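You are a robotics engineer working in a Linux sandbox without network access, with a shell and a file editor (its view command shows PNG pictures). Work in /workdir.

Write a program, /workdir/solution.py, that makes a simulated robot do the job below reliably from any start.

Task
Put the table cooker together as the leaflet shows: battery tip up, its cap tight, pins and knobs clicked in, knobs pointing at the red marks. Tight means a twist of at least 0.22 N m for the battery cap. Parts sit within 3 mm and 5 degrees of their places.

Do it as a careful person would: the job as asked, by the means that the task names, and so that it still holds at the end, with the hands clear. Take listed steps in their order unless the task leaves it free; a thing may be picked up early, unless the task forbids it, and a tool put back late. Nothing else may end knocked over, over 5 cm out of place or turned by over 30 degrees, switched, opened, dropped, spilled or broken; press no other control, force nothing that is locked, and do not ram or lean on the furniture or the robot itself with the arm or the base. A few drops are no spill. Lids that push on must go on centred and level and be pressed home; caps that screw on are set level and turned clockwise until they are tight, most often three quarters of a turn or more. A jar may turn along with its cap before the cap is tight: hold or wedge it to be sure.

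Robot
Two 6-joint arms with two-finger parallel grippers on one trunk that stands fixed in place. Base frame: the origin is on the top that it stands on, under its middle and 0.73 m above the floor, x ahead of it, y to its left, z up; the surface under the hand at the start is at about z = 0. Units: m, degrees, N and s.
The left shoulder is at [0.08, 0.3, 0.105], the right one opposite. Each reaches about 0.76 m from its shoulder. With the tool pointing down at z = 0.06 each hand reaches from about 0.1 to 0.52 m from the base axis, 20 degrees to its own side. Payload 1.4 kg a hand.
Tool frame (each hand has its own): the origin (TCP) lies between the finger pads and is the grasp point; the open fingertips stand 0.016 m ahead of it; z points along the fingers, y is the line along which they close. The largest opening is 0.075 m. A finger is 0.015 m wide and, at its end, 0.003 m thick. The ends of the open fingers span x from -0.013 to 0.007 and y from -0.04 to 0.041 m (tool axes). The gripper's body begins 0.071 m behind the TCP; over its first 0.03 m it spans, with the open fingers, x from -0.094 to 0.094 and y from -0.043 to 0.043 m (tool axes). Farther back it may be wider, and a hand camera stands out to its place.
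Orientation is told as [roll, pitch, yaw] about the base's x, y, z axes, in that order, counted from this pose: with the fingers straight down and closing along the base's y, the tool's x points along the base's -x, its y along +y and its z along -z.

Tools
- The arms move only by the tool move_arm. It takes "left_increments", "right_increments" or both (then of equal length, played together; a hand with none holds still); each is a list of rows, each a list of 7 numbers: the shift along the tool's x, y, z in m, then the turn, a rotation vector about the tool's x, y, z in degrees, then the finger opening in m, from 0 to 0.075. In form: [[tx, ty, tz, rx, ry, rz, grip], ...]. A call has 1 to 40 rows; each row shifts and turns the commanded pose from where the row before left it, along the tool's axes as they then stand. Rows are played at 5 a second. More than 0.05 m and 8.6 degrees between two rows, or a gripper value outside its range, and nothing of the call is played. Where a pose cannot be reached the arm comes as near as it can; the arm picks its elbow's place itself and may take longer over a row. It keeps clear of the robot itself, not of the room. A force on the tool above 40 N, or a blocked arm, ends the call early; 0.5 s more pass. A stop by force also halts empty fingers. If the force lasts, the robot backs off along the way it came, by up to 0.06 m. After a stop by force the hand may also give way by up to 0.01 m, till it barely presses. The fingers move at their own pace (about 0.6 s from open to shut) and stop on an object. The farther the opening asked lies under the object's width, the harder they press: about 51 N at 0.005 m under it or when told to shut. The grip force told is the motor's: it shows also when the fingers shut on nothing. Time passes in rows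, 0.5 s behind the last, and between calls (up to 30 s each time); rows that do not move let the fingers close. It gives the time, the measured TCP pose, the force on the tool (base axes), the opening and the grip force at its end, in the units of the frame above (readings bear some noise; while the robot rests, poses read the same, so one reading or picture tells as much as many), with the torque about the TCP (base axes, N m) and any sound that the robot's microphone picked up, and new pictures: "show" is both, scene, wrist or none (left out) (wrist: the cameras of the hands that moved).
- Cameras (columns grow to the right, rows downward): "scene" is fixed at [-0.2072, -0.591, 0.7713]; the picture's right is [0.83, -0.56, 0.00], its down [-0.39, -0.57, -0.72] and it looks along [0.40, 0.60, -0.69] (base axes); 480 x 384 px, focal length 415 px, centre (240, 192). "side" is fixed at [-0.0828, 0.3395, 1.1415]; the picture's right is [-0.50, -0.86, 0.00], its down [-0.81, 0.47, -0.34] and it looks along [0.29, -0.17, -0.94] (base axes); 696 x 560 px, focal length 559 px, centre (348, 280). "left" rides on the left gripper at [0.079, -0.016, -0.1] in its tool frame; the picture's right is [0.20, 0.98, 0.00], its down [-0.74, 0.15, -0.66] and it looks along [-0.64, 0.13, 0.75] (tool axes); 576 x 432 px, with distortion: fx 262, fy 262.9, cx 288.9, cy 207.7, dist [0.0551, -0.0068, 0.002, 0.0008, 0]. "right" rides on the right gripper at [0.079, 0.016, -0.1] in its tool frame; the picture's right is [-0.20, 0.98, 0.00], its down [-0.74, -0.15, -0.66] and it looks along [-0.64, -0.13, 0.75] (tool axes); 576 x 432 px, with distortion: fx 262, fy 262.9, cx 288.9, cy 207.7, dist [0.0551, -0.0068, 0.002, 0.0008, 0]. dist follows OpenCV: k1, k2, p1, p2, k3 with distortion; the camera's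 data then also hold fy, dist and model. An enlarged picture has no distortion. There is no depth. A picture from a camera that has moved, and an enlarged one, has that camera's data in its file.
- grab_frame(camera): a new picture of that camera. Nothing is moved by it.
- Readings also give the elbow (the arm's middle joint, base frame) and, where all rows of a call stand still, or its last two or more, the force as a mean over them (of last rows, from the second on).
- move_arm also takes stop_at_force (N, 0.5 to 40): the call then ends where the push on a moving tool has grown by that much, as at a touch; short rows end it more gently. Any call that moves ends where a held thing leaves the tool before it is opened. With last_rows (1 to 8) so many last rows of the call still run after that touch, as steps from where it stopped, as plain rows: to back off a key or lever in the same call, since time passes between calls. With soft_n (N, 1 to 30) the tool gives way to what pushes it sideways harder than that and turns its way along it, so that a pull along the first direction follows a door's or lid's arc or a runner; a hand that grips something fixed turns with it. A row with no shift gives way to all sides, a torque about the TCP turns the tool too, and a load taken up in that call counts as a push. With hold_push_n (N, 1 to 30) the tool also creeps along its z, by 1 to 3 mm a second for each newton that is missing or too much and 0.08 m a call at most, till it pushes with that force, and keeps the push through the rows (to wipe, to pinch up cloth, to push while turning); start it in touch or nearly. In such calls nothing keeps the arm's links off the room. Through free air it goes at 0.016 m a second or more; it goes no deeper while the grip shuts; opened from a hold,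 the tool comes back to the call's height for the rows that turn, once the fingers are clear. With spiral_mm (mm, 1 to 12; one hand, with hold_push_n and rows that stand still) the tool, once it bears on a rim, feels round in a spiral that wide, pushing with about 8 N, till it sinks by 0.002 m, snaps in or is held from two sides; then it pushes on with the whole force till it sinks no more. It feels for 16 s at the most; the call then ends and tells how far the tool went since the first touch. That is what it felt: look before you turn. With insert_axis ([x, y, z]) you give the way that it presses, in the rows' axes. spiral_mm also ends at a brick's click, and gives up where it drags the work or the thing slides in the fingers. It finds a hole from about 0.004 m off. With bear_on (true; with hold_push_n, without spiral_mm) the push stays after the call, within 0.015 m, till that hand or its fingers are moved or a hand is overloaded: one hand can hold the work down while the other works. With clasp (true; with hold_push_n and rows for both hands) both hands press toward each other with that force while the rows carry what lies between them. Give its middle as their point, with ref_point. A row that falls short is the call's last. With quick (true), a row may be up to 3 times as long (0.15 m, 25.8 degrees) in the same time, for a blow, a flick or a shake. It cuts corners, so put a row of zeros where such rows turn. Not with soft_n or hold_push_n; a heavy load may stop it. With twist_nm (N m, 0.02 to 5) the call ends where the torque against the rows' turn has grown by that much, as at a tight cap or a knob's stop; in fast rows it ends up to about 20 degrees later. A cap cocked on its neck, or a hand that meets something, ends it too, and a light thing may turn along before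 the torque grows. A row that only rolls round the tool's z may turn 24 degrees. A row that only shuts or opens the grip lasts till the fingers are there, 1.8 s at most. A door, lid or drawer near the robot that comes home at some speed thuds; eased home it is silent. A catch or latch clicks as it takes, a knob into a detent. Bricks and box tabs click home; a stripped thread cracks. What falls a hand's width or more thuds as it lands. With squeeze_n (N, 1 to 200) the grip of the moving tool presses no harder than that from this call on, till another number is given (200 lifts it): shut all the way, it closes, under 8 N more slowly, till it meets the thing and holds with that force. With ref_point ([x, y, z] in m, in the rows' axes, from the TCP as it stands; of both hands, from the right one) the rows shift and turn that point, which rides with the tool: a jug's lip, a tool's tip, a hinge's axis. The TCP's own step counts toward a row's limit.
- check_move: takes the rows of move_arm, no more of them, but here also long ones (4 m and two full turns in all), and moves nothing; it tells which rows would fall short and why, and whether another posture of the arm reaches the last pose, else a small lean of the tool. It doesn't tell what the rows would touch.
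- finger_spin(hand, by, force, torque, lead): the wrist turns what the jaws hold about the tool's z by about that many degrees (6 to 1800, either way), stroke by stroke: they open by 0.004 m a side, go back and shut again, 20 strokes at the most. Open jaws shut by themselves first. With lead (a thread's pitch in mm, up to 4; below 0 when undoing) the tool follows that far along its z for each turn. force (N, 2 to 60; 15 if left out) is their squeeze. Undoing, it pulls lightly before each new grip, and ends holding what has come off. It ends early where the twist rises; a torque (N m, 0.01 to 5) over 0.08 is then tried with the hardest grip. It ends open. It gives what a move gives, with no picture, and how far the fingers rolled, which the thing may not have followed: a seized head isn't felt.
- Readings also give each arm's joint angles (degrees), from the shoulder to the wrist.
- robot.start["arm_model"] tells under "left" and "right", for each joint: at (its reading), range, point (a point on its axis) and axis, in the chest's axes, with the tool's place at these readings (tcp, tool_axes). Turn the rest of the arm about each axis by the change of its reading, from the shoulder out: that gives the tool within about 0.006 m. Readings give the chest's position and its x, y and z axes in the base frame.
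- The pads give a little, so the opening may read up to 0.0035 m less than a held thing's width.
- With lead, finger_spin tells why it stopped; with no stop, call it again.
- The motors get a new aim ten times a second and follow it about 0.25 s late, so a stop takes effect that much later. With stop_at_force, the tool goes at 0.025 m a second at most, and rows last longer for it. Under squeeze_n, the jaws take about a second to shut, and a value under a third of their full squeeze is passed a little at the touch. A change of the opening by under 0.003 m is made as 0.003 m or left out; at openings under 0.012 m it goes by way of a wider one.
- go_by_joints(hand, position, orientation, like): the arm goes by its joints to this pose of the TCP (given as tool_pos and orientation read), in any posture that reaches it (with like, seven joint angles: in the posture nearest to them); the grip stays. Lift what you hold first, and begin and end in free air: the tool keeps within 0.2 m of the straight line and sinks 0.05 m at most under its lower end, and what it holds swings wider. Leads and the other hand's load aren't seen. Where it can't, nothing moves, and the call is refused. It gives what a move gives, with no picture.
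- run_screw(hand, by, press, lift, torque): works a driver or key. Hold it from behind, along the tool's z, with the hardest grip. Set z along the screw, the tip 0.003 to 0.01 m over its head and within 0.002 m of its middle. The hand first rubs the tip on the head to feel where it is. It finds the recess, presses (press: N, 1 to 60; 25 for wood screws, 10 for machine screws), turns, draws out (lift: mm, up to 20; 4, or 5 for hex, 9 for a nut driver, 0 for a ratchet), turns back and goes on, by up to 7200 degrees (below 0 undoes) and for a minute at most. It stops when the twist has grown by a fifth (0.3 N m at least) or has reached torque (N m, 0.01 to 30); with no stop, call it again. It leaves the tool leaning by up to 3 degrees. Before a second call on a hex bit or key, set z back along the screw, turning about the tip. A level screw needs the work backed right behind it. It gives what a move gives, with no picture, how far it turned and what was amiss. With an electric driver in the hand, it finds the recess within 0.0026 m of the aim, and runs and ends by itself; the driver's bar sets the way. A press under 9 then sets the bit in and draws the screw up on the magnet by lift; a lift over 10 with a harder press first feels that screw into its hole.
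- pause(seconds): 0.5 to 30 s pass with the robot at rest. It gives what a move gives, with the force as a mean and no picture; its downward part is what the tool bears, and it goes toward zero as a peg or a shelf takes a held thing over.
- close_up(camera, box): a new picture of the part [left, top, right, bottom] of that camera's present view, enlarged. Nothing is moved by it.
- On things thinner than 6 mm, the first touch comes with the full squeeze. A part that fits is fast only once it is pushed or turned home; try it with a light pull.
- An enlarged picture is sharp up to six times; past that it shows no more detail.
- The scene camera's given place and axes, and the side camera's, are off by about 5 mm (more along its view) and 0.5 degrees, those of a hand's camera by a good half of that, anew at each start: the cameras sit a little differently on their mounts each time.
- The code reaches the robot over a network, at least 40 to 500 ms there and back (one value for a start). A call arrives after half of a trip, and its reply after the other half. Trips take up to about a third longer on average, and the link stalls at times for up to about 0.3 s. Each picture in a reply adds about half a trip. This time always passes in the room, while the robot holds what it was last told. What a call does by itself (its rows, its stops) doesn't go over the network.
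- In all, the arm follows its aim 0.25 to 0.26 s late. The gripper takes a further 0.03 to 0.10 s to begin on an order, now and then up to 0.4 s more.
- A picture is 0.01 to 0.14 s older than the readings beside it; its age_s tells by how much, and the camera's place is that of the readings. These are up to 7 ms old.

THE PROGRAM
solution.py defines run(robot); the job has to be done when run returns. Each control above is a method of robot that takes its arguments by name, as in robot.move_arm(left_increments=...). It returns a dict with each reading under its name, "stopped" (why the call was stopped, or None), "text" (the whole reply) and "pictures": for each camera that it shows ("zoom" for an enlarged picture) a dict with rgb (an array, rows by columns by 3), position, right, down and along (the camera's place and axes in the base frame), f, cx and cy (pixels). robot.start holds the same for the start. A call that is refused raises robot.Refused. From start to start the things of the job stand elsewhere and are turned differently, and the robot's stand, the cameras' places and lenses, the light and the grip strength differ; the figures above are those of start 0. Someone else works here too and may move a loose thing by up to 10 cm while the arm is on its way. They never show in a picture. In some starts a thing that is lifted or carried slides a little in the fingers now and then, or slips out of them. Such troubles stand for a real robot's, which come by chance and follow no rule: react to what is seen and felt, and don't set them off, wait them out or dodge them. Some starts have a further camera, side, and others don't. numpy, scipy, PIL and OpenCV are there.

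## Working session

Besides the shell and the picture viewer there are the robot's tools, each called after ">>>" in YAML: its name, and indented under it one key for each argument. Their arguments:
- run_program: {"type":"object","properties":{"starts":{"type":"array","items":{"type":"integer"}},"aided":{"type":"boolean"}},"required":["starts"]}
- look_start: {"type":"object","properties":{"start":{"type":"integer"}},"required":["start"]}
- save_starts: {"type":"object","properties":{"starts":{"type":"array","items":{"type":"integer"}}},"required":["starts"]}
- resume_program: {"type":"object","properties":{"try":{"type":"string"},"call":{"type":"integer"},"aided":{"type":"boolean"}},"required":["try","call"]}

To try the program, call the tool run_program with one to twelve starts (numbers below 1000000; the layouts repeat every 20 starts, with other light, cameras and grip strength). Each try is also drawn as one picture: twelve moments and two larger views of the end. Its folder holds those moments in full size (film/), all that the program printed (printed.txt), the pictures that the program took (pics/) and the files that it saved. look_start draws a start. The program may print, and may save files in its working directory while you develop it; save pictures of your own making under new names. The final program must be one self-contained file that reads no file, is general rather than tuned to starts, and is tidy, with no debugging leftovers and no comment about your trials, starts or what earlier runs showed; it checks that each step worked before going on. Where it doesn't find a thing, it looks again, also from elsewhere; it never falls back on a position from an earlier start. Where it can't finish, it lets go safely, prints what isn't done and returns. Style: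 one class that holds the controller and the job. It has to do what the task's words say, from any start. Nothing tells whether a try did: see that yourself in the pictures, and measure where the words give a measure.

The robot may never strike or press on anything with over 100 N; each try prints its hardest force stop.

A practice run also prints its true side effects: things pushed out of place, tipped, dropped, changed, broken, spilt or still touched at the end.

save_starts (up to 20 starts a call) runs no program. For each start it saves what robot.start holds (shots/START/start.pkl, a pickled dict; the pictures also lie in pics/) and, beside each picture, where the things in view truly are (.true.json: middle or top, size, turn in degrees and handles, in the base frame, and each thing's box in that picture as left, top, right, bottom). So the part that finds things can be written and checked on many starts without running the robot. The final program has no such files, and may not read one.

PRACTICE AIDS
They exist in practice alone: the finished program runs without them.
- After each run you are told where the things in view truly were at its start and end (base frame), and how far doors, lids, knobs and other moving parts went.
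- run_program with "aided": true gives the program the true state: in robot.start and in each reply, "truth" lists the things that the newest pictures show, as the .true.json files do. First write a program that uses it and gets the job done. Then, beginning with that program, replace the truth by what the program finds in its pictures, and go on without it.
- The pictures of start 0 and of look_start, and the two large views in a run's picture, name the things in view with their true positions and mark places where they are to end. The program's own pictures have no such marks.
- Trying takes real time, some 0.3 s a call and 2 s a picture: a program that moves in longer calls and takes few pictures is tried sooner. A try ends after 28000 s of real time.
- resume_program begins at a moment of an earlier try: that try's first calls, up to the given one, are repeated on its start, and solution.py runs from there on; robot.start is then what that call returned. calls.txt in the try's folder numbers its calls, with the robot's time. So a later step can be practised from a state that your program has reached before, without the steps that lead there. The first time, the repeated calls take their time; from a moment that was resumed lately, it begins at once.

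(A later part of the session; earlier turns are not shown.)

```bash
cd /workdir/dev; ls; wc -l src/*.py; cat cfg.json; cat src/3_shapes.py
```

```text
V16.pkl
__pycache__
build.py
by.py
cal1.py
cal2.py
cal3.py
cal4.py
cal5.py
cfg.json
cx.py
cy.py
debug.py
depth.py
dev_run.py
ease_an.py
ed.py
ex.py
exper.py
f1.py
f2.py
f3.py
f4.py
f5.py
f6.py
f7.py
fal.py
fr.py
geo.py
inh.py
ins.py
job.py
job_v021.py
job_v023.py
job_v024.py
job_v025.py
kin.py
lg.py
lint.py
log.txt
m_cooker.py
m_parts.py
mc.py
ov
ovl.py
ovs.py
pl.py
pl2.py
probe.py
probe_an.py
probe_fit.py
probe_fit2.py
probe_fit3.py
probe_fit4.py
probe_fit5.py
probe_fit6.py
px.py
py.py
rack_t.py
raw.py
reachmap.py
refine.py
rest_fit.py
restviews.py
selfan.py
shape.py
show.py
slides.py
src
src_v024
stats.py
sur.py
sv.py
t1.py
t139.py
t2.py
t3.py
t4.py
t5.py
t6.py
t7.py
t8.py
truth.py
   164 src/1_base.py
   208 src/2_solids.py
   356 src/3_shapes.py
   153 src/4_vision.py
   156 src/5_colour.py
   378 src/6_class.py
   190 src/7_survey.py
   266 src/8_search.py
   226 src/9a_plan.py
   444 src/9b_handle.py
  2541 total
{"limit":5400,"go_on":1}
# ---------------------------------------------------------------- the things

TOP, RACK_TOP = 56, 18.7
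COPPER_SOCKET, WHITE_SOCKET = (-26, 26), (-26, -26)
NECK, TIMER, GAS = (66.1, -137), (-4, -137), (-62, -137)
LEDGES = [(-76, -96), (-35, -105), (30, -105), (76, -92), (-33, -155), (30, -153), (-77, 70), (77, 70)]


def cooker_shape():
    """Origin on the table under the burner, x toward the gas inlet."""
    solids = [block(slab((-100, 100), (-177, 93), (8, TOP), 14, 1.5), 'light'),
              turned(tube(0, 46, TOP, TOP + 5, 1.55), 'light'),
              turned(tube(0, 6.9, TOP + 5, TOP + 30.8, 1.2), 'brass'),
              turned(tube(17.1, 19.45, TOP, TOP + 9.2, .45), 'dark', NECK)]
    for at, colour in ((COPPER_SOCKET, 'copper'), (WHITE_SOCKET, 'light')):
        solids.append(turned(tube(3.05, 6.95, TOP + 5, TOP + 15, .8, .85), colour, at))
    for x, y in (TIMER, GAS):
        solids += [turned(tube(0, 11, TOP, TOP + 4, 1), 'light', (x, y)),
                   turned(tube(0, 3.9, TOP + 4, TOP + 21.9, .8), 'brass', (x, y)),
                   patch([(x + 23.1, y), (x + 29.1, y - 4.8), (x + 29.1, y + 4.8)], TOP, 'red')]
    return solids


def guard_shape():
    solids = [turned(tube(66.4, 70.5, 0, 22), 'dark')]
    for T in turn(2, np.arange(4) * np.pi / 2):
        slot = apply(T, box((53.6, 66.2), (-3.35, 3.35), (0, 0)))
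        solids += [block(apply(T, box((50, 66.9), (-7.5, 7.5), (0, 22))), 'dark'),
                   patch(slot[:, :2], 22, 'dark')]
    return solids


def rest_shape():
    """Origin under the tenon, x along the arm."""
    side = plate([(-9, 16), (9, 16), (9, 43), (29, 49.2), (29, 56), (-6, 56), (-11, 51)], 3, .6)
    leg, arm = [block(np.vstack(side[i]), 'dark') for i in ([0, 1, 2, 5, 6], [2, 3, 4, 5])]
    tenon = block(np.vstack(plate([(-5, 0), (5, 0), (6, 1), (6, 16.6), (-6, 16.6), (-6, 1)], 3, .6)), 'dark')
    keep_edges(tenon, tenon.edges[:, :2, 2].min(1) < 2 * MM)
    return joined(leg, arm) + [tenon]


def knob_shape(colour):
    """x along the white stripe."""
    return [turned(tube(0, 16, 0, 11.7, .9), colour), turned(tube(0, 15.2, 11.7, 13.7, .5, 0, .5), colour),
            block(box((-14.8, 14.8), (-4.5, 4.5), (11.6, 26.7), 1.45), colour),
            patch(list(product((2.9, 13.65), (-1.4, 1.4))), 26.7, 'light')]


def pin_shape(colour, tip, length):
    return [turned([(0, 0), (2.2, 0), (3, .8), (3, 9), (0, 9)], None),
            turned(tube(0, 5.5, 9, 29.2, .8, 0, .8), colour), turned(tube(0, tip, 29.2, length), None)]


SHAPES = {
    'cooker': cooker_shape(),
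    'rack': [block(slab((-154.7, 79.2), (-47.3, 16.5), (0, RACK_TOP), 5.5, .85), 'brown')],
    'drip pan': [turned([(47.15, 0), (73.1, 0), (73.1, 9.6), (79.5, 18), (78.2, 18), (72.4, 9.6),
                         (72.4, 1.3), (47.15, 1.3)], 'light')],
    'copper pin': pin_shape('copper', 2.4, 36.8),
    'white pin': pin_shape('light', 1, 34.8),
    'burner head': [turned([(7.45, 0), (27, 0), (28, 1), (28, 15), (27, 16), (20, 16), (20, 19.3),
                            (19.3, 20), (17.7, 20), (17, 19.3), (17, 16), (8.45, 16), (7.45, 15)], 'light')],
    'flame ring': [turned(tube(20.3, 28.8, 0, 12, .85, .85, .9), 'brass')],
    'crown': [turned(tube(7.45, 13, 0, 22, .8, .8, .8), 'brass')],
    'ring cover': [turned([(18.5, 5), (28, 5), (29.5, 6.5), (29.5, 10.5), (28, 12), (18.5, 12), (17, 10.5),
                           (17, 6.5)], 'dark'), turned(tube(17, 19.5, 0, 5), 'dark')],
    'crown cover': [turned(tube(0, 14.5, 6, 14, 1.5, 0, 1.5), 'dark'), turned(tube(0, 6.75, 0, 6), 'dark')],
    'wind guard': guard_shape(),
    'pot rest': rest_shape(),
    'battery': [turned(tube(0, 16.5, 0, 41.6), 'blue'), turned(tube(0, 16.5, 41.6, 58.5, .5), 'brass'),
                turned(tube(0, 4.5, 58.5, 61), None)],
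    'cap': [turned(tube(0, 23.05, 0, 18, .9), 'dark')],
    'collar': [turned(tube(11.55, 22, 0, 8, 1.8), 'light', smooth=(2, 3))],
    'black knob': knob_shape('dark'),
    'red knob': knob_shape('red'),
}
HALF_TURNS = turn(2, np.array([0, np.pi]))
RACK_PITCH = 38 * MM
RACK_SLOTS = shift((np.arange(4) - 1.5) * RACK_PITCH, -1.5 * MM, 4 * MM) @ turn(2, -np.pi / 2)
GUARD_SLOTS = turn(2, np.arange(4) * np.pi / 2) @ shift(-60 * MM, 0, 6.7 * MM)
FULL_RACK = SHAPES['rack'] + [solid for T in RACK_SLOTS for solid in moved(SHAPES['pot rest'], T)]

# The leaflet's steps: each part with its seat on the cooker (x, y, z in mm, and its turn in degrees).
STEPS = [('drip pan', 0, 0, TOP, 0), ('copper pin', *COPPER_SOCKET, 62, 0), ('white pin', *WHITE_SOCKET, 62, 0),
         ('burner head', 0, 0, 61, 0), ('flame ring', 0, 0, 77, 0), ('crown', 0, 0, 77, 0),
         ('ring cover', 0, 0, 84, 0), ('crown cover', 0, 0, 93, 0), ('wind guard', 0, 0, 57.3, 45),
         *[('pot rest', -60 * np.cos(a * DEG), -60 * np.sin(a * DEG), 64, a) for a in (45, 135, -135, -45)],
         ('battery', *NECK, 13.5, 0), ('cap', *NECK, 64, 0), ('collar', *TIMER, TOP, 0), ('collar', *GAS, TOP, 0),
         ('black knob', *GAS, 64.5, 0), ('red knob', *TIMER, 64.5, 0)]
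PINS, KNOBS = ('copper pin', 'white pin'), ('black knob', 'red knob')
BIG, LOOSE = ('drip pan', 'wind guard'), ('drip pan', 'wind guard', 'pot rest')
TURN_STEP = {'wind guard': 90, 'pot rest': 360, 'black knob': 360, 'red knob': 360}


def symmetries(kind, T):
    """The poses that leave a part as it is at T."""
    step = TURN_STEP.get(kind, 10)
    return T @ turn(2, np.arange(0, 360, step) * DEG)


def unturned(kind, T, like):
    """The pose T of a round part, turned about its own axis as little as may be from another pose."""
    return T if kind in TURN_STEP else pose((swing(like[:3, 2], T[:3, 2]) @ like)[:3, :3], T[:3, 3])


def apart(kind, A, B, length, angle):
    """Whether two poses of a part differ by more than a length or an angle."""
    middle = pose(p=middle_of(kind))
    error = offset(A @ middle, unturned(kind, B, A) @ middle)
    return norm(error[:3]) > length or norm(error[3:]) > angle


def sits_right(kind, seat, T):
    """Whether a part that is measured at T is in its seat, with no side of it riding up."""
    slack = 1.6 if kind in ('battery', 'cap') else 1
    riding = norm(np.cross(seat[:3, 2], T[:3, 2])) * np.ptp(SKINS[kind][:, 0]) / 2
    return riding < slack * 2.3 * MM and not apart(kind, seat, T, slack * 2.7 * MM, slack * 4 * DEG)


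def overlap(first, second):
    """Whether two things cannot both be where they are said to be; a pin may lie in a part of another colour."""
    kinds = {first.kind, second.kind}
    if kinds & set(PINS) and kinds <= set(LOOKS) and LOOKS[first.kind][0] != LOOKS[second.kind][0]:
        return False
    depths = [distance(SHAPES[a.kind], apply(inv(a.T) @ b.T, middle_of(b.kind)[None]))[0]
              for a, b in ((first, second), (second, first))]
    return min(depths) < -MM or first.kind == second.kind and norm((first.T - second.T)[:3, 3]) < .02


def lying_poses(kind):
    """The ways in which a loose part lies on the table."""
    if kind in PINS:
        heading, slope = np.array(list(product(range(0, 360, 20), (0, 22, -22)))).T * DEG
        return (shift(z=5.5 * MM + abs(slope) * .012) @ turn(2, heading) @ turn(1, np.pi / 2 + slope)
                @ pose(p=-middle_of(kind)))
    if kind == 'pot rest':
        heading, side = np.array(list(product(range(0, 360, 15), (90, -90)))).T * DEG
        return shift(z=3 * MM) @ turn(2, heading) @ turn(0, side) @ pose(p=-middle_of(kind))
    return turn(2, np.arange(0, 360 if kind in KNOBS else 90 if kind == 'wind guard' else 1, 15) * DEG)


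def fallen_poses(kind):
    """The ways in which a fallen part may lie or lean, its lowest point at z = 0 and its middle over the origin."""
    step, most = (9, 54) if kind in BIG else (20, 180 if kind in (*PINS, 'pot rest') else 100)
    leans = np.array([(lean, way) for lean in np.arange(0, most + 1, step) * DEG
                      for way in np.linspace(0, 2 * np.pi, int(360 / step * np.sin(lean)) + 1, endpoint=False)])
    leans = turn(2, leans[:, 1]) @ turn(0, leans[:, 0]) @ turn(2, -leans[:, 1])
    spins = {'pot rest': range(0, 360, 20), 'wind guard': range(0, 90, 18), **dict.fromkeys(KNOBS, range(0, 180, 36))}
    poses = np.vstack(leans[:, None] @ turn(2, np.radians(spins.get(kind, [0])))) @ pose(p=-middle_of(kind))
    return shift(z=-apply(poses, SKINS[kind][:, :3])[..., 2].min(1)) @ poses


def edge_on(kind, T, eye):
    """Whether a part is a pot rest that shows the eye little more than its edge."""
    ray = apply(inv(T), eye) - middle_of(kind)
    return kind == 'pot rest' and abs(ray[1]) < .35 * norm(ray)


def look_alikes(kind, T):
    """A pose, and the one end for end if the part looks much the same that way."""
    middle = pose(p=middle_of(kind))
    if kind in KNOBS or kind in PINS and T[2, 2] < .7:
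        return [T, T @ middle @ turn(2 if kind in KNOBS else 0, np.pi) @ inv(middle)]
    return [T]


def middle_of(kind):
    return np.mean(bounds(SHAPES[kind]), 0)


def size_of(kind):
    return np.ptp(bounds(SHAPES[kind]), axis=0).max()


def laid_down(kind, T):
    """A measured pose, set right by the table, the rack or the cooker's top if the part lies on it."""
    low, middle = apply(T, SKINS[kind][:, :3])[:, 2].min(), apply(T, middle_of(kind))
    level = (0 if low < 8 * MM else RACK_TOP if low < .04 else TOP) * MM
    up = T[:3, 1] * np.sign(T[2, 1]) if kind == 'pot rest' else T[:3, 2]
    if level and abs(low - level) > 3 * MM or kind not in PINS and up[2] < np.cos(5 * DEG):
        return T
    if kind == 'pot rest':
        return shift(*middle[:2], level + 3 * MM) @ swing(up, Z) @ pose(T[:3, :3]) @ pose(p=-middle_of(kind))
    if kind not in PINS:
        return upright(T, level)
    heading, slope = np.arctan2(T[1, 2], T[0, 2]), -np.arcsin(T[2, 2])
    if abs(slope) < 8 * DEG:
        middle[2], slope = level + 5.5 * MM, 0
    return pose(p=middle) @ turn(2, heading) @ turn(1, np.pi / 2 + slope) @ pose(p=-middle_of(kind))


# The main colour and the width of each kind of loose part.
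LOOKS = {kind: (SHAPES[kind][1 if kind in PINS else 0].colour, np.ptp(bounds(SHAPES[kind]), axis=0)[0])
         for kind, *_ in STEPS if kind != 'pot rest'}

# For each kind: at what heights over its seat it starts to engage and counts as in (mm), and its first push home (N).
FITS = {'drip pan': (15, 4.5, 0), 'copper pin': (9, 10.5, 23), 'white pin': (9, 10.5, 23), 'burner head': (26, 4, 0),
        'flame ring': (4, 2.5, 0), 'crown': (10, 4, 0), 'ring cover': (5, 3, 0), 'crown cover': (6, 3, 0),
        'wind guard': (17, 4.5, 0), 'pot rest': (16, 5, 0), 'battery': (52.5, 16, 0), 'cap': (2, 3.5, 0),
        'collar': (5, 2.5, 0), 'black knob': (13.5, 9, 28), 'red knob': (13.5, 9, 28)}
CAP_TWIST, CAP_TURNS, CAP_PITCH = .3, 4, 2 * MM
# Where a part that is held up is tried next: toward the camera, and across that way.
PROBES = np.array([(sign * x, sign * y, 0) for x, y in ((1.6, 0), (.8, 1.4), (-.8, 1.4), (3.2, 0), (2.4, 1.4),
                                                        (-2.4, 1.4)) for sign in (1, -1)] + [(0, 0, 0)]) * MM


def clear_height(kind):
    """From what height over its seat a part is clear of all that it passes on its way in."""
    return {'drip pan': 23, 'wind guard': 45}.get(kind, FITS[kind][0]) * MM


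# For each round kind: the height of the finger tips on it, and its width there (mm).
ROUND_GRIPS = {'burner head': (5, 56), 'flame ring': (2.5, 57.6), 'crown': (14.5, 26), 'ring cover': (4, 59),
               'crown cover': (4, 29), 'battery': (51, 33), 'cap': (5, 46), 'collar': (1.3, 44),
               'black knob': (2.5, 32), 'red knob': (2.5, 32)}
# These kinds are better held so much deeper, and then let go that far above their seats (mm).
DEEPER = {'crown': 4.5, 'battery': 7, 'wind guard': 5}


def pinch(frame, tilt, width, cost=0., lead=1., gap=9, drop=0):
    """A grasp that closes along a frame's y with the finger tips at its origin, tilted camera side down."""
    corner = lead * 3.5 * np.clip(tilt / 30, -1, 1)
    rise = bool(lead) * (6.3 - abs(corner)) * np.sin(abs(tilt) * DEG) - drop
    T = frame @ shift(z=rise * MM) @ DOWN @ turn(1, -tilt * DEG) @ shift((.7 - corner) * MM, 0, -16 * MM)
    return Record(T=T, width=width * MM, opening=min((width + 2 * gap) * MM, OPEN), cost=cost,
                  release=max(width + 7, 12.1) * MM, drop=drop * MM)


def across(frame, tilt, depth, width, cost, gap):
    """A grasp from the side on a rod along a frame's z, which the fingers' corners pass by a depth."""
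    slant = np.cos(tilt * DEG)
    tips = shift(np.sign(tilt) * (depth - 6.3 * abs(slant)) * MM, 0, -4.5 * slant * MM)
    return pinch(frame @ tips, tilt, width, cost, 0, gap)


def grasps_of(kind):
    """The ways to hold a part, as tool poses in its frame."""
    tilts = 0, 10, -10, 20, -20, 30, -30, 38, -38, 44, -44, 50
    depths = [(DEEPER[kind], 0), (0, 3)] if kind in DEEPER else [(0, 0)]
    if kind in ROUND_GRIPS:
        (tips, width), best = ROUND_GRIPS[kind], 15 if kind == 'battery' else 0
        return [pinch(R @ shift(z=tips * MM), tilt, width, cost + ((tilt - best) / 25) ** 2, drop=drop)
                for tilt in tilts for drop, cost in depths
                for R in turn(2, np.arange(0, 360 if kind in KNOBS else 1, 15) * DEG)]
    if kind == 'drip pan':
        flare = shift(0, 72.5 * MM, 7.8 * MM) @ turn(0, -27 * DEG)
        return [pinch(flare @ R, tilt, 2.5, (tilt / 20) ** 2, gap=7) for tilt in (0, 12, -12) for R in HALF_TURNS]
    if kind == 'wind guard':
        walls = turn(2, np.radians([25, 45, 65])) @ shift(0, 68.4 * MM, 15.5 * MM)
        return [pinch(wall @ R, tilt, 4.3, cost + (tilt / 25) ** 2, gap=3.9, drop=drop)
                for tilt in tilts for drop, cost in depths for wall in walls for R in HALF_TURNS]
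    if kind == 'pot rest':
        return ([pinch(shift(z=32 * MM) @ R, tilt, 6, (tilt / 40) ** 2, gap=7)
                 for tilt in (*range(-40, 51, 10), -5, 5) for R in HALF_TURNS]
                + [across(turn(2, np.pi / 2) @ R @ shift(z=30 * MM), tilt, depth, 18.8, cost, 6) for R in HALF_TURNS
                   for depth, cost in ((6, 8), (1.8, 9)) for tilt in (-40, -45, -50, -55, -70, -90, -110, 70, 90)])
    length = 2 * middle_of(kind)[2] / MM
    ends = shift(z=length / 2 * MM) @ turn(0, np.pi / 2) @ HALF_TURNS
    return ([across(shift(z=19 * MM), tilt, depth, 11, cost, gap)
             for depth, gap, cost, sizes in ((4.3, 5, 0, (35, 40, 45, 50, 60, 70, 80, 90, 100, 110, 120, 135)),
                                             (2.5, 3.5, 6, (55, 70, 90, 110)))
             for size in sizes for tilt in (size, -size)]
            + [pinch(T @ shift(x * MM, 0, -3.5 * MM), 0, length, 2, gap=6) for x in (-2.5, 2.5) for T in ends])


GRASPS = {kind: grasps_of(kind) for kind in FITS}


def bite(hold):
    """How far the finger tips reach past the axis of a pin that is held across."""
    outward = np.cross(hold[:3, 2], Y)
    return ((np.array([(-7, 0, 16), (5.6, 0, 16)]) * MM - hold[:3, 3]) @ outward * np.sign(outward[2])).max()


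# A finger's section at three heights: z, back x, front x, inner face (back, front), thickness.
FINGER = np.array([(16, -7, 5.6, 0, 0, 2.54), (-10.85, -28.3, 6, .4, -.3, 7.1),
                   (-55.5, -72.2, 5.7, 3.9, 2.5, 25.9)])
PALM = block(box((-95, 8), (-45, 45), (-100, -62)))


def finger_shapes(opening):
    """The two fingers in the tool frame."""
    levels = np.array([[(front, b, z), (front, thick, z), (back, a, z), (back, thick * (1 if z > 0 else .8), z)]
                       for z, back, front, a, b, thick in FINGER]) + Y * opening / 2 / MM
    solids = [block(np.vstack(levels[k:k + 2]) * [1, sign, 1], creases=False) for sign in (1, -1) for k in (0, 1)]
    for s in solids:
        heights = s.edges[:, :2, 2]
        keep_edges(s, (np.ptp(heights, axis=1) > MM) | (heights[:, 0] > 0))
    return solids


def beads(start, end, radius):
    """A row of balls (x, y, z, radius), given in mm."""
    count = int(norm(np.subtract(end, start)) / max(.8 * radius, 3)) + 2
    return np.c_[np.linspace(start, end, count), np.full(count, radius)] * MM


def finger_balls():
    rows = []
    for z in (14.8, 12, 9, 5.5, 2, -2, -7, -13, -20, -28, -37, -47, -57):
        _, back, front, _, inner, outer = [np.interp(-z, -FINGER[:, 0], column) for column in FINGER.T]
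        r = (outer - inner) / 2
        rows.append(beads((back + r, inner + r, z), (front - r, inner + r, z), r))
    return np.vstack(rows)


FINGER_BALLS = finger_balls()
LINK_BALLS = [beads((0, 0, -70), (15, 0, 5), 48),
              beads((70, 0, 0), (264, 0, 0), 44),
              np.vstack([beads((0, 0, 0), (40, 0, 50), 42), beads((70, 0, 42), (252, 0, 0), 38)]),
              np.vstack([beads((0, 0, 50), (0, 0, 0), 38), beads((40, 0, 0), (78, 0, 0), 38)]),
              np.vstack([beads((-44, 0, -170), (-44, 0, -115), 36), beads((-10, 0, -150), (75, 0, -125), 16),
                         beads((86, -14, -108), (86, 14, -108), 22)]
                        + [beads((-80, y, -82), (-8, y, -82), 23) for y in (-27, 0, 27)])]


def hand_balls(opening):
    finger = FINGER_BALLS + [0, opening / 2, 0, 0]
    return np.vstack([finger, finger * [1, -1, 1, 1], LINK_BALLS[-1]])


def skin(solids, step=5 * MM):
    """Balls of no size along the edges of a shape."""
    points = np.vstack([outline(solids, eye, step)[0] for eye in (Z + .01 * X, .01 * X - Z)])
    points = points[np.unique((points / step).round(), axis=0, return_index=True)[1]]
    return np.c_[points, np.zeros(len(points))]


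SKINS = {kind: skin(solids) for kind, solids in SHAPES.items()}


def place_balls(T, balls):
    centres = apply(T, balls[:, :3])
    return np.concatenate([centres, np.broadcast_to(balls[:, 3:], centres.shape[:-1] + (1,))], -1)


# What the robot keeps apart by itself: turret, upper arm and forearm from the hand, and base plate from the fingers.
INNER_BALLS = [np.array([(14, 33, -108, 46), (14, -33, -108, 46), (23, 0, 0, 42), (3, 0, -32, 42)]) * MM,
               beads((16, 0, 13), (220, 0, 13), 52), LINK_BALLS[2][:-2] - [0, 0, 0, 4 * MM]]
OUTER_BALLS = np.array([(x, sign * y, z, r) for sign in (1, -1) for x, y, z, r in (
    (82, 17, -114, 18), (-2, 52, -60, 13), (-77, 52, -65, 14), (-40, 10, -63, 54), (3, 47, -24, 4),
    (-12, 39, -149, 24), (-44, 0, -160, 36))]) * MM
PLATE_ENDS, FINGER_ENDS = np.array([[(x, y, z, r), (x, -y, z, r)]
                                    for x, y, z, r in ((-3, 87, -75, 47), (-7, 53, 3, 3))]) * MM


def own_gap(q):
    """For postures, the least gap between the hand and the rest of its own arm."""
    def least_gap(outer, inner):
        spans = norm(outer[:, :, None, :3] - inner[:, None, :, :3], axis=3)
        return (spans - outer[..., 3:] - inner[:, None, :, 3]).min((1, 2))

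    *frames, tool = links(np.eye(4), q)
    inner = np.concatenate([place_balls(T, balls) for T, balls in zip(frames, INNER_BALLS)], 1)
    return np.minimum(least_gap(place_balls(tool, OUTER_BALLS), inner),
                      least_gap(place_balls(tool, FINGER_ENDS), PLATE_ENDS[None]))
```

```bash
cd /workdir/dev; cat src/9a_plan.py; cat t8.py
```

```text
    # ------------------------------------------------------------ planning

    def site(self, part, T, role, grasps=None):
        """A place where a part is picked up ('source'), put down ('stage') or put in ('seat')."""
        low = apply(T, SKINS[part.kind][:, :3])[:, 2].min()
        rise = clear_height(part.kind) + .025 - 2.5 * self.daring if role == 'seat' or low > 2 * MM else .04
        poses, grasps = symmetries(part.kind, T), grasps or GRASPS[part.kind]
        if role == 'stage' and len(poses) > 4:
            poses = poses[::2]
        tools = np.array([shift(z=grasp.drop * (role == 'seat')) @ poses @ grasp.T for grasp in grasps])
        costs, usable = np.full((2, *tools.shape[:2]), np.inf), tools[..., 2, 2] < -.4
        for arm, cost in zip(self.arms, costs):
            U = tools[usable]
            there, *above = self.postures(arm, np.array([U, shift(z=rise) @ U, raised(U, rise)]))[1]
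            room = np.minimum(there, np.min(above, 0) + self.daring / (2 * MM) * DEG)
            sight = (U @ arm.mount)[:, :3, 3] - apply(T, middle_of(part.kind))
            steepness = np.arcsin(sight[:, 2] / norm(sight, axis=1))
            cost[usable] = (np.where(room < 2.5 * DEG, np.inf, np.maximum(1.6 - room / (10 * DEG), 0) ** 2)
                            + np.maximum(2 - steepness / (22 * DEG), 0) ** 2 * (2 if role == 'seat' else .5)
                            + 4 * (1 + U[:, 2, 2]) ** 2)
        costs += np.array([grasp.cost for grasp in grasps])[:, None] / 2
        for tool in self.setbacks[part.kind]:
            costs += 4 * np.exp(-(((tools - tool) / [.65, .65, .65, .04]) ** 2).sum((2, 3)))
        return Record(part=part, T=T, role=role, rise=rise, poses=poses, grasps=grasps, tools=tools, costs=costs,
                      checked=np.zeros(costs.shape, bool))

    def check_site(self, site, a, g, every=False):
        """Add the cost of near misses to the best unchecked ways for one arm and grasp; tells if any was due."""
        arm, costs, checked, push = self.arms[a], site.costs[a, g], site.checked[a, g], FITS[site.part.kind][2]
        if checked[costs.argmin()] and not every or costs[~checked].min(initial=np.inf) == np.inf:
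            return False
        due = [k for k in np.argsort(costs) if not checked[k] and costs[k] < np.inf][:6]
        tools = raised(site.tools[g, due][:, None], np.array([0, .3, .65, 1]) * site.rise)
        opening = site.grasps[g].opening if site.role == 'source' else site.grasps[g].release
        costs[due] += self.crowding(arm, tools, opening, site.part)
        if site.role != 'seat':
            costs[due] += self.blindness(arm, tools[:, 0], site.part)
        elif push:
            costs[due] += self.strain(arm, tools[:, 0], push + 3)
        checked[due] = True
        return True

    def blindness(self, arm, tools, part):
        """For tool poses, a cost for other things between the camera and the finger tips."""
        line = apply(tools, np.linspace(.008 * Z, arm.mount[:3, 3], 30)[2:18])
        gap = self.room_at(line.reshape(-1, 3), [part]).reshape(len(tools), -1).min(1)
        return 1.5 * np.clip(1 - gap / (4 * MM), 0, 2.5) ** 2

    def strain(self, arm, tools, push):
        """For tool poses, a cost for how far the aim of a push lies past the joints' ends or inside the arm."""
        q = inverse(arm.root, tools)[0]
        aims = q - arm.zero + push * push_lead(arm.root, q, np.zeros(3))
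        beyond = np.maximum(aims - JOINT_MAX, JOINT_MIN - aims).max(1)
        inside_arm = -own_gap(aims)
        return np.maximum(beyond / (3 * DEG), 0) ** 2 + np.maximum(inside_arm / (5 * MM), 0) ** 2

    def crowding(self, arm, tools, opening, part):
        """For rows of tool poses, a cost for how near hand and arm come to anything but the part."""
        other, fingers = self.other(arm), 2 * len(FINGER_BALLS)
        reading, other.reading = other.reading, other.park - other.zero
        gap, height = self.gaps(arm, inverse(arm.root, tools.reshape(-1, 4, 4))[0], opening, skip=[part])
        other.reading = reading
        tips, rest, low, high = [values.reshape(len(tools), -1).min(1) for values in (
            gap[:, :fingers], gap[:, fingers:], height[:, :fingers], height[:, fingers:])]
        rest = np.minimum(rest, high)
        cost = (np.maximum(1 - tips / .008, 0) ** 2 * 2 + np.maximum(1 - rest / .025, 0) ** 2 * 3
                + np.maximum(.5 - low / MM, 0) ** 2)
        return np.where(np.minimum.reduce([tips, rest - 2 * MM, low + 1.5 * MM]) > -self.daring, cost, np.inf)

    def seat_of(self, part):
        """Where a part belongs; the pot rests go with the wind guard, which has some play."""
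        seat = self.cooker.T @ part.seat
        if part.kind == 'pot rest' and self.guard.done:
            return min(self.guard.T @ GUARD_SLOTS, key=lambda slot: norm(slot - seat))
        return seat

    def stages(self, part, grasps=None):
        """Free places to put a part down on its way; for a pot rest, slots of the rack and the guard."""
        if part.kind != 'pot rest':
            return self.spots(part, grasps)
        slots = [*(self.rack.T @ RACK_SLOTS), *(self.guard.T @ GUARD_SLOTS if self.guard.done else ())]
        return [self.site(part, T @ R, 'seat', grasps) for T in slots
                for R in HALF_TURNS if all(norm((T - thing.T)[:3, 3]) > .015 for thing in self.things())]

    def spots(self, part, grasps=None):
        """Free places to lay a part down."""
        spots = grid((.06, .56), (-.38, .7), .02, 5 * MM).reshape(-1, 3)
        radius = max(apply(lying_poses(part.kind)[0], SKINS[part.kind][:, :3])[:, :2].max(), .02)
        robot = np.vstack([POLE, *(np.r_[arm.root[:2, 3], 0, .17] for arm in self.arms)])
        room = np.minimum(self.room_at(spots, [part]), ball_gap(np.c_[spots, 0 * spots[:, 0]], robot)) - radius
        poses = [T for T in lying_poses(part.kind) if part.kind not in PINS or abs(T[2, 2]) < .1]
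        poses = poses[::5] if part.kind in KNOBS else poses[::2] if part.kind == 'wind guard' else poses
        places = [shift(x, y) @ poses[self.random.integers(len(poses))]
                  for x, y, _ in self.random.choice(spots[room > .018], 300)]
        if part.kind in PINS:
            places += [self.cooker.T @ shift(x * MM, y * MM, TOP * MM) @ T for x, y in LEDGES for T in poses]
        return [self.site(part, T, 'stage', grasps) for T in places]

    def best_move(self, source, target, limit=np.inf):
        """The cheapest arm and grasp for a move between two sites, checked as far as needed."""
        while True:
            costs = source.costs.min(2) + target.costs.min(2)
            a, g = np.unravel_index(costs.argmin(), costs.shape)
            if costs[a, g] >= limit:
                return None
            if not (self.check_site(source, a, g) or self.check_site(target, a, g)):
                take, put = [site.poses[site.costs[a, g].argmin()] for site in (source, target)]
                return Record(cost=costs[a, g], arm=self.arms[a], grasp=source.grasps[g], source=source,
                              target=target, take=take, put=put, final=False)

    def relay(self, source, stages, seat=None, limit=np.inf):
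        """A good move to one of the stages, counting the move from there on to the seat if one is given."""
        ends = [source, seat] if seat else [source]
        for site in ends:
            for a, g in np.ndindex(site.costs.shape[:2]):
                while self.check_site(site, a, g):
                    pass
        hopes = [sum((end.costs.min(2) + stage.costs.min(2)).min() for end in ends) for stage in stages]
        best = None
        for k in np.argsort(hopes):
            if hopes[k] + len(ends) >= limit:
                break
            onward = self.best_move(stages[k], seat, limit) if seat else Record(cost=0)
            move = onward and self.best_move(source, stages[k], limit - onward.cost)
            if move:
                best, limit = move, move.cost + onward.cost
        return best

    def plan(self, part):
        """The next move toward a part's seat; only if there is no other, one that may graze something."""
        for self.daring in np.array([0, 2.5, 5]) * MM:
            move = self.next_move(part)
            if move:
                return move
        return None

    def next_move(self, part):
        """A move of a part, or of its twin that is hardest to reach: to its seat, or to where that is easier."""
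        place = self.seat_of(part)
        twins = [twin for twin in self.parts if twin.kind == part.kind and not twin.done and twin.T is not None]
        twins.sort(key=lambda twin: (norm((twin.T - place)[:2, 3]) > .025, twin.T[2, 2] > .99,
                                     -norm((twin.T - self.left.root)[:2, 3])))
        sources = filter(self.can_use, (self.site(twin, twin.T, 'source') for twin in twins))
        source = next(sources, None)
        if source is None:
            return self.clear_way(twins[0])
        seat = self.site(source.part, place, 'seat')
        direct = self.best_move(source, seat)
        if direct:
            direct.final = True
            if direct.cost < DETOUR + 2:
                return direct
        if part.kind == 'pot rest':
            moves = filter(None, (self.shuffle(site, place) for site in [source, *sources]))
            return (source.T[2, 2] < .99 and (direct or self.stand_up(source))
                    or min(moves, key=lambda move: move.cost, default=None))
        stages = self.stages(source.part)
        return (self.relay(source, stages, seat, direct.cost - DETOUR if direct else np.inf) or direct
                or self.can_use(seat) and self.relay(source, stages))

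    def shuffle(self, source, place):
        """The first of the moves that take a pot rest from slot to slot into a seat, with the cost of them all."""
        sites = [self.site(source.part, place, 'seat'), source, *self.stages(source.part)]
        moves = [[self.best_move(start, end) for end in sites] for start in sites]
        costs = np.array([[move.cost + DETOUR if move else 0 for move in row] for row in moves])
        totals, onward = dijkstra(costs, indices=0, return_predecessors=True)
        if onward[1] < 0:
            return None
        return Record(**{**vars(moves[1][onward[1]]), 'cost': totals[1] - DETOUR, 'final': onward[1] == 0})

    def stand_up(self, source):
        """A move that stands a fallen pot rest in a slot, or lays it where that can be done."""
        slots, spots = self.stages(source.part), self.spots(source.part)
        detours = filter(None, (self.relay(source, spots, slot) for slot in slots))
        return self.relay(source, slots) or next(detours, None)

    def choose_seat(self, part):
        """Give a pot rest the free seat that is hardest to fill, while the other slots can still help."""
        rests, self.daring = [rest for rest in self.parts if rest.kind == part.kind and not rest.done], 0
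        if len(rests) > 1 and all(rest.T is not None for rest in rests):
            hardest = max(rests, key=lambda rest: getattr(self.next_move(rest), 'cost', np.inf))
            part.seat, hardest.seat = hardest.seat, part.seat

    def can_use(self, site):
        return self.best_move(site, site) is not None

    def clear_way(self, part):
        """A move that takes away a loose part which keeps the hand from another one."""
        loose = [other for other in without(self.things(), [part, self.cooker, self.rack]) if not other.done]
        for other in sorted(loose, key=lambda other: norm((other.T - part.T)[:2, 3]))[:4]:
            T, other.T = other.T, None
            helps, other.T = self.can_use(self.site(part, part.T, 'source')), T
            stages = [stage for stage in self.stages(other) if norm((stage.T - part.T)[:2, 3]) > .18] if helps else []
            move = stages and self.relay(self.site(other, T, 'source'), stages)
            if move:
                return move
        return None

    def plan_held(self, arm, to_seat):
        """A move for the part in the hand as it really sits there: to its seat, or else to any free place."""
        part, grasps = arm.part, [Record(**{**vars(arm.grasp), 'T': inv(arm.hold)})]
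        costs = np.array([[[0 if holder is arm else np.inf]] for holder in self.arms])
        hand = Record(part=part, grasps=grasps, poses=[None], costs=costs, checked=costs >= 0)
        move = to_seat and self.best_move(hand, self.site(part, self.seat_of(part), 'seat', grasps))
        if move:
            move.final = True
        move = move or self.relay(hand, self.stages(part, grasps)) or self.relay(hand, self.spots(part, grasps))
        if not move:
            raise RuntimeError(f'there is no place to put the {part.name} down')
        return move

    def plan_turning(self, cap):
        """A move that takes the cap on its neck, with the tool poses in its frame for a long clockwise stroke."""
        site, options, self.daring = self.site(cap, cap.T, 'source'), [], 0
        for a, g in np.ndindex(site.costs.shape[:2]):
            while self.check_site(site, a, g, every=True):
                pass
            for steps in range(1, 16):
                costs = site.costs[a, g][np.arange(36)[:, None] - np.arange(steps + 1)].max(1) + 40 / steps
                options.append((costs.min(), a, g, costs.argmin(), steps))
        cost, a, g, first, steps = min(options)
        if cost == np.inf:
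            raise RuntimeError('the hands have no room to turn the cap')
        arc = turn(2, (first - np.linspace(0, steps, 4 * steps + 1)) * 10 * DEG) @ site.grasps[g].T
        return Record(arm=self.arms[a], grasp=site.grasps[g], source=site, take=site.poses[first], arc=arc)

from debug import *
def snag(kind,T,tool,opening,rise=.04):
    balls=np.vstack(place_balls(inv(T)@raised(tool,np.linspace(0,.6*rise,7)),hand_balls(opening)))
    return (distance(SHAPES[kind],balls[:,:3])-balls[:,3]).min()
for kind,G in GRASPS.items():
    out=[]
    for g in G:
        if g.T[2,2]>-.4: continue
        t=np.arccos(-g.T[2,2])/DEG*np.sign(-g.T[2,0])
        a,b=snag(kind,np.eye(4),g.T,g.opening),snag(kind,np.eye(4),g.T,g.release)
        if min(a,b)<.0015: out.append(f'{t:.0f}d{g.drop*1e3:.0f}:{a*1e3:.1f}/{b*1e3:.1f}')
    print(kind,len(G),' '.join(dict.fromkeys(out)))
```

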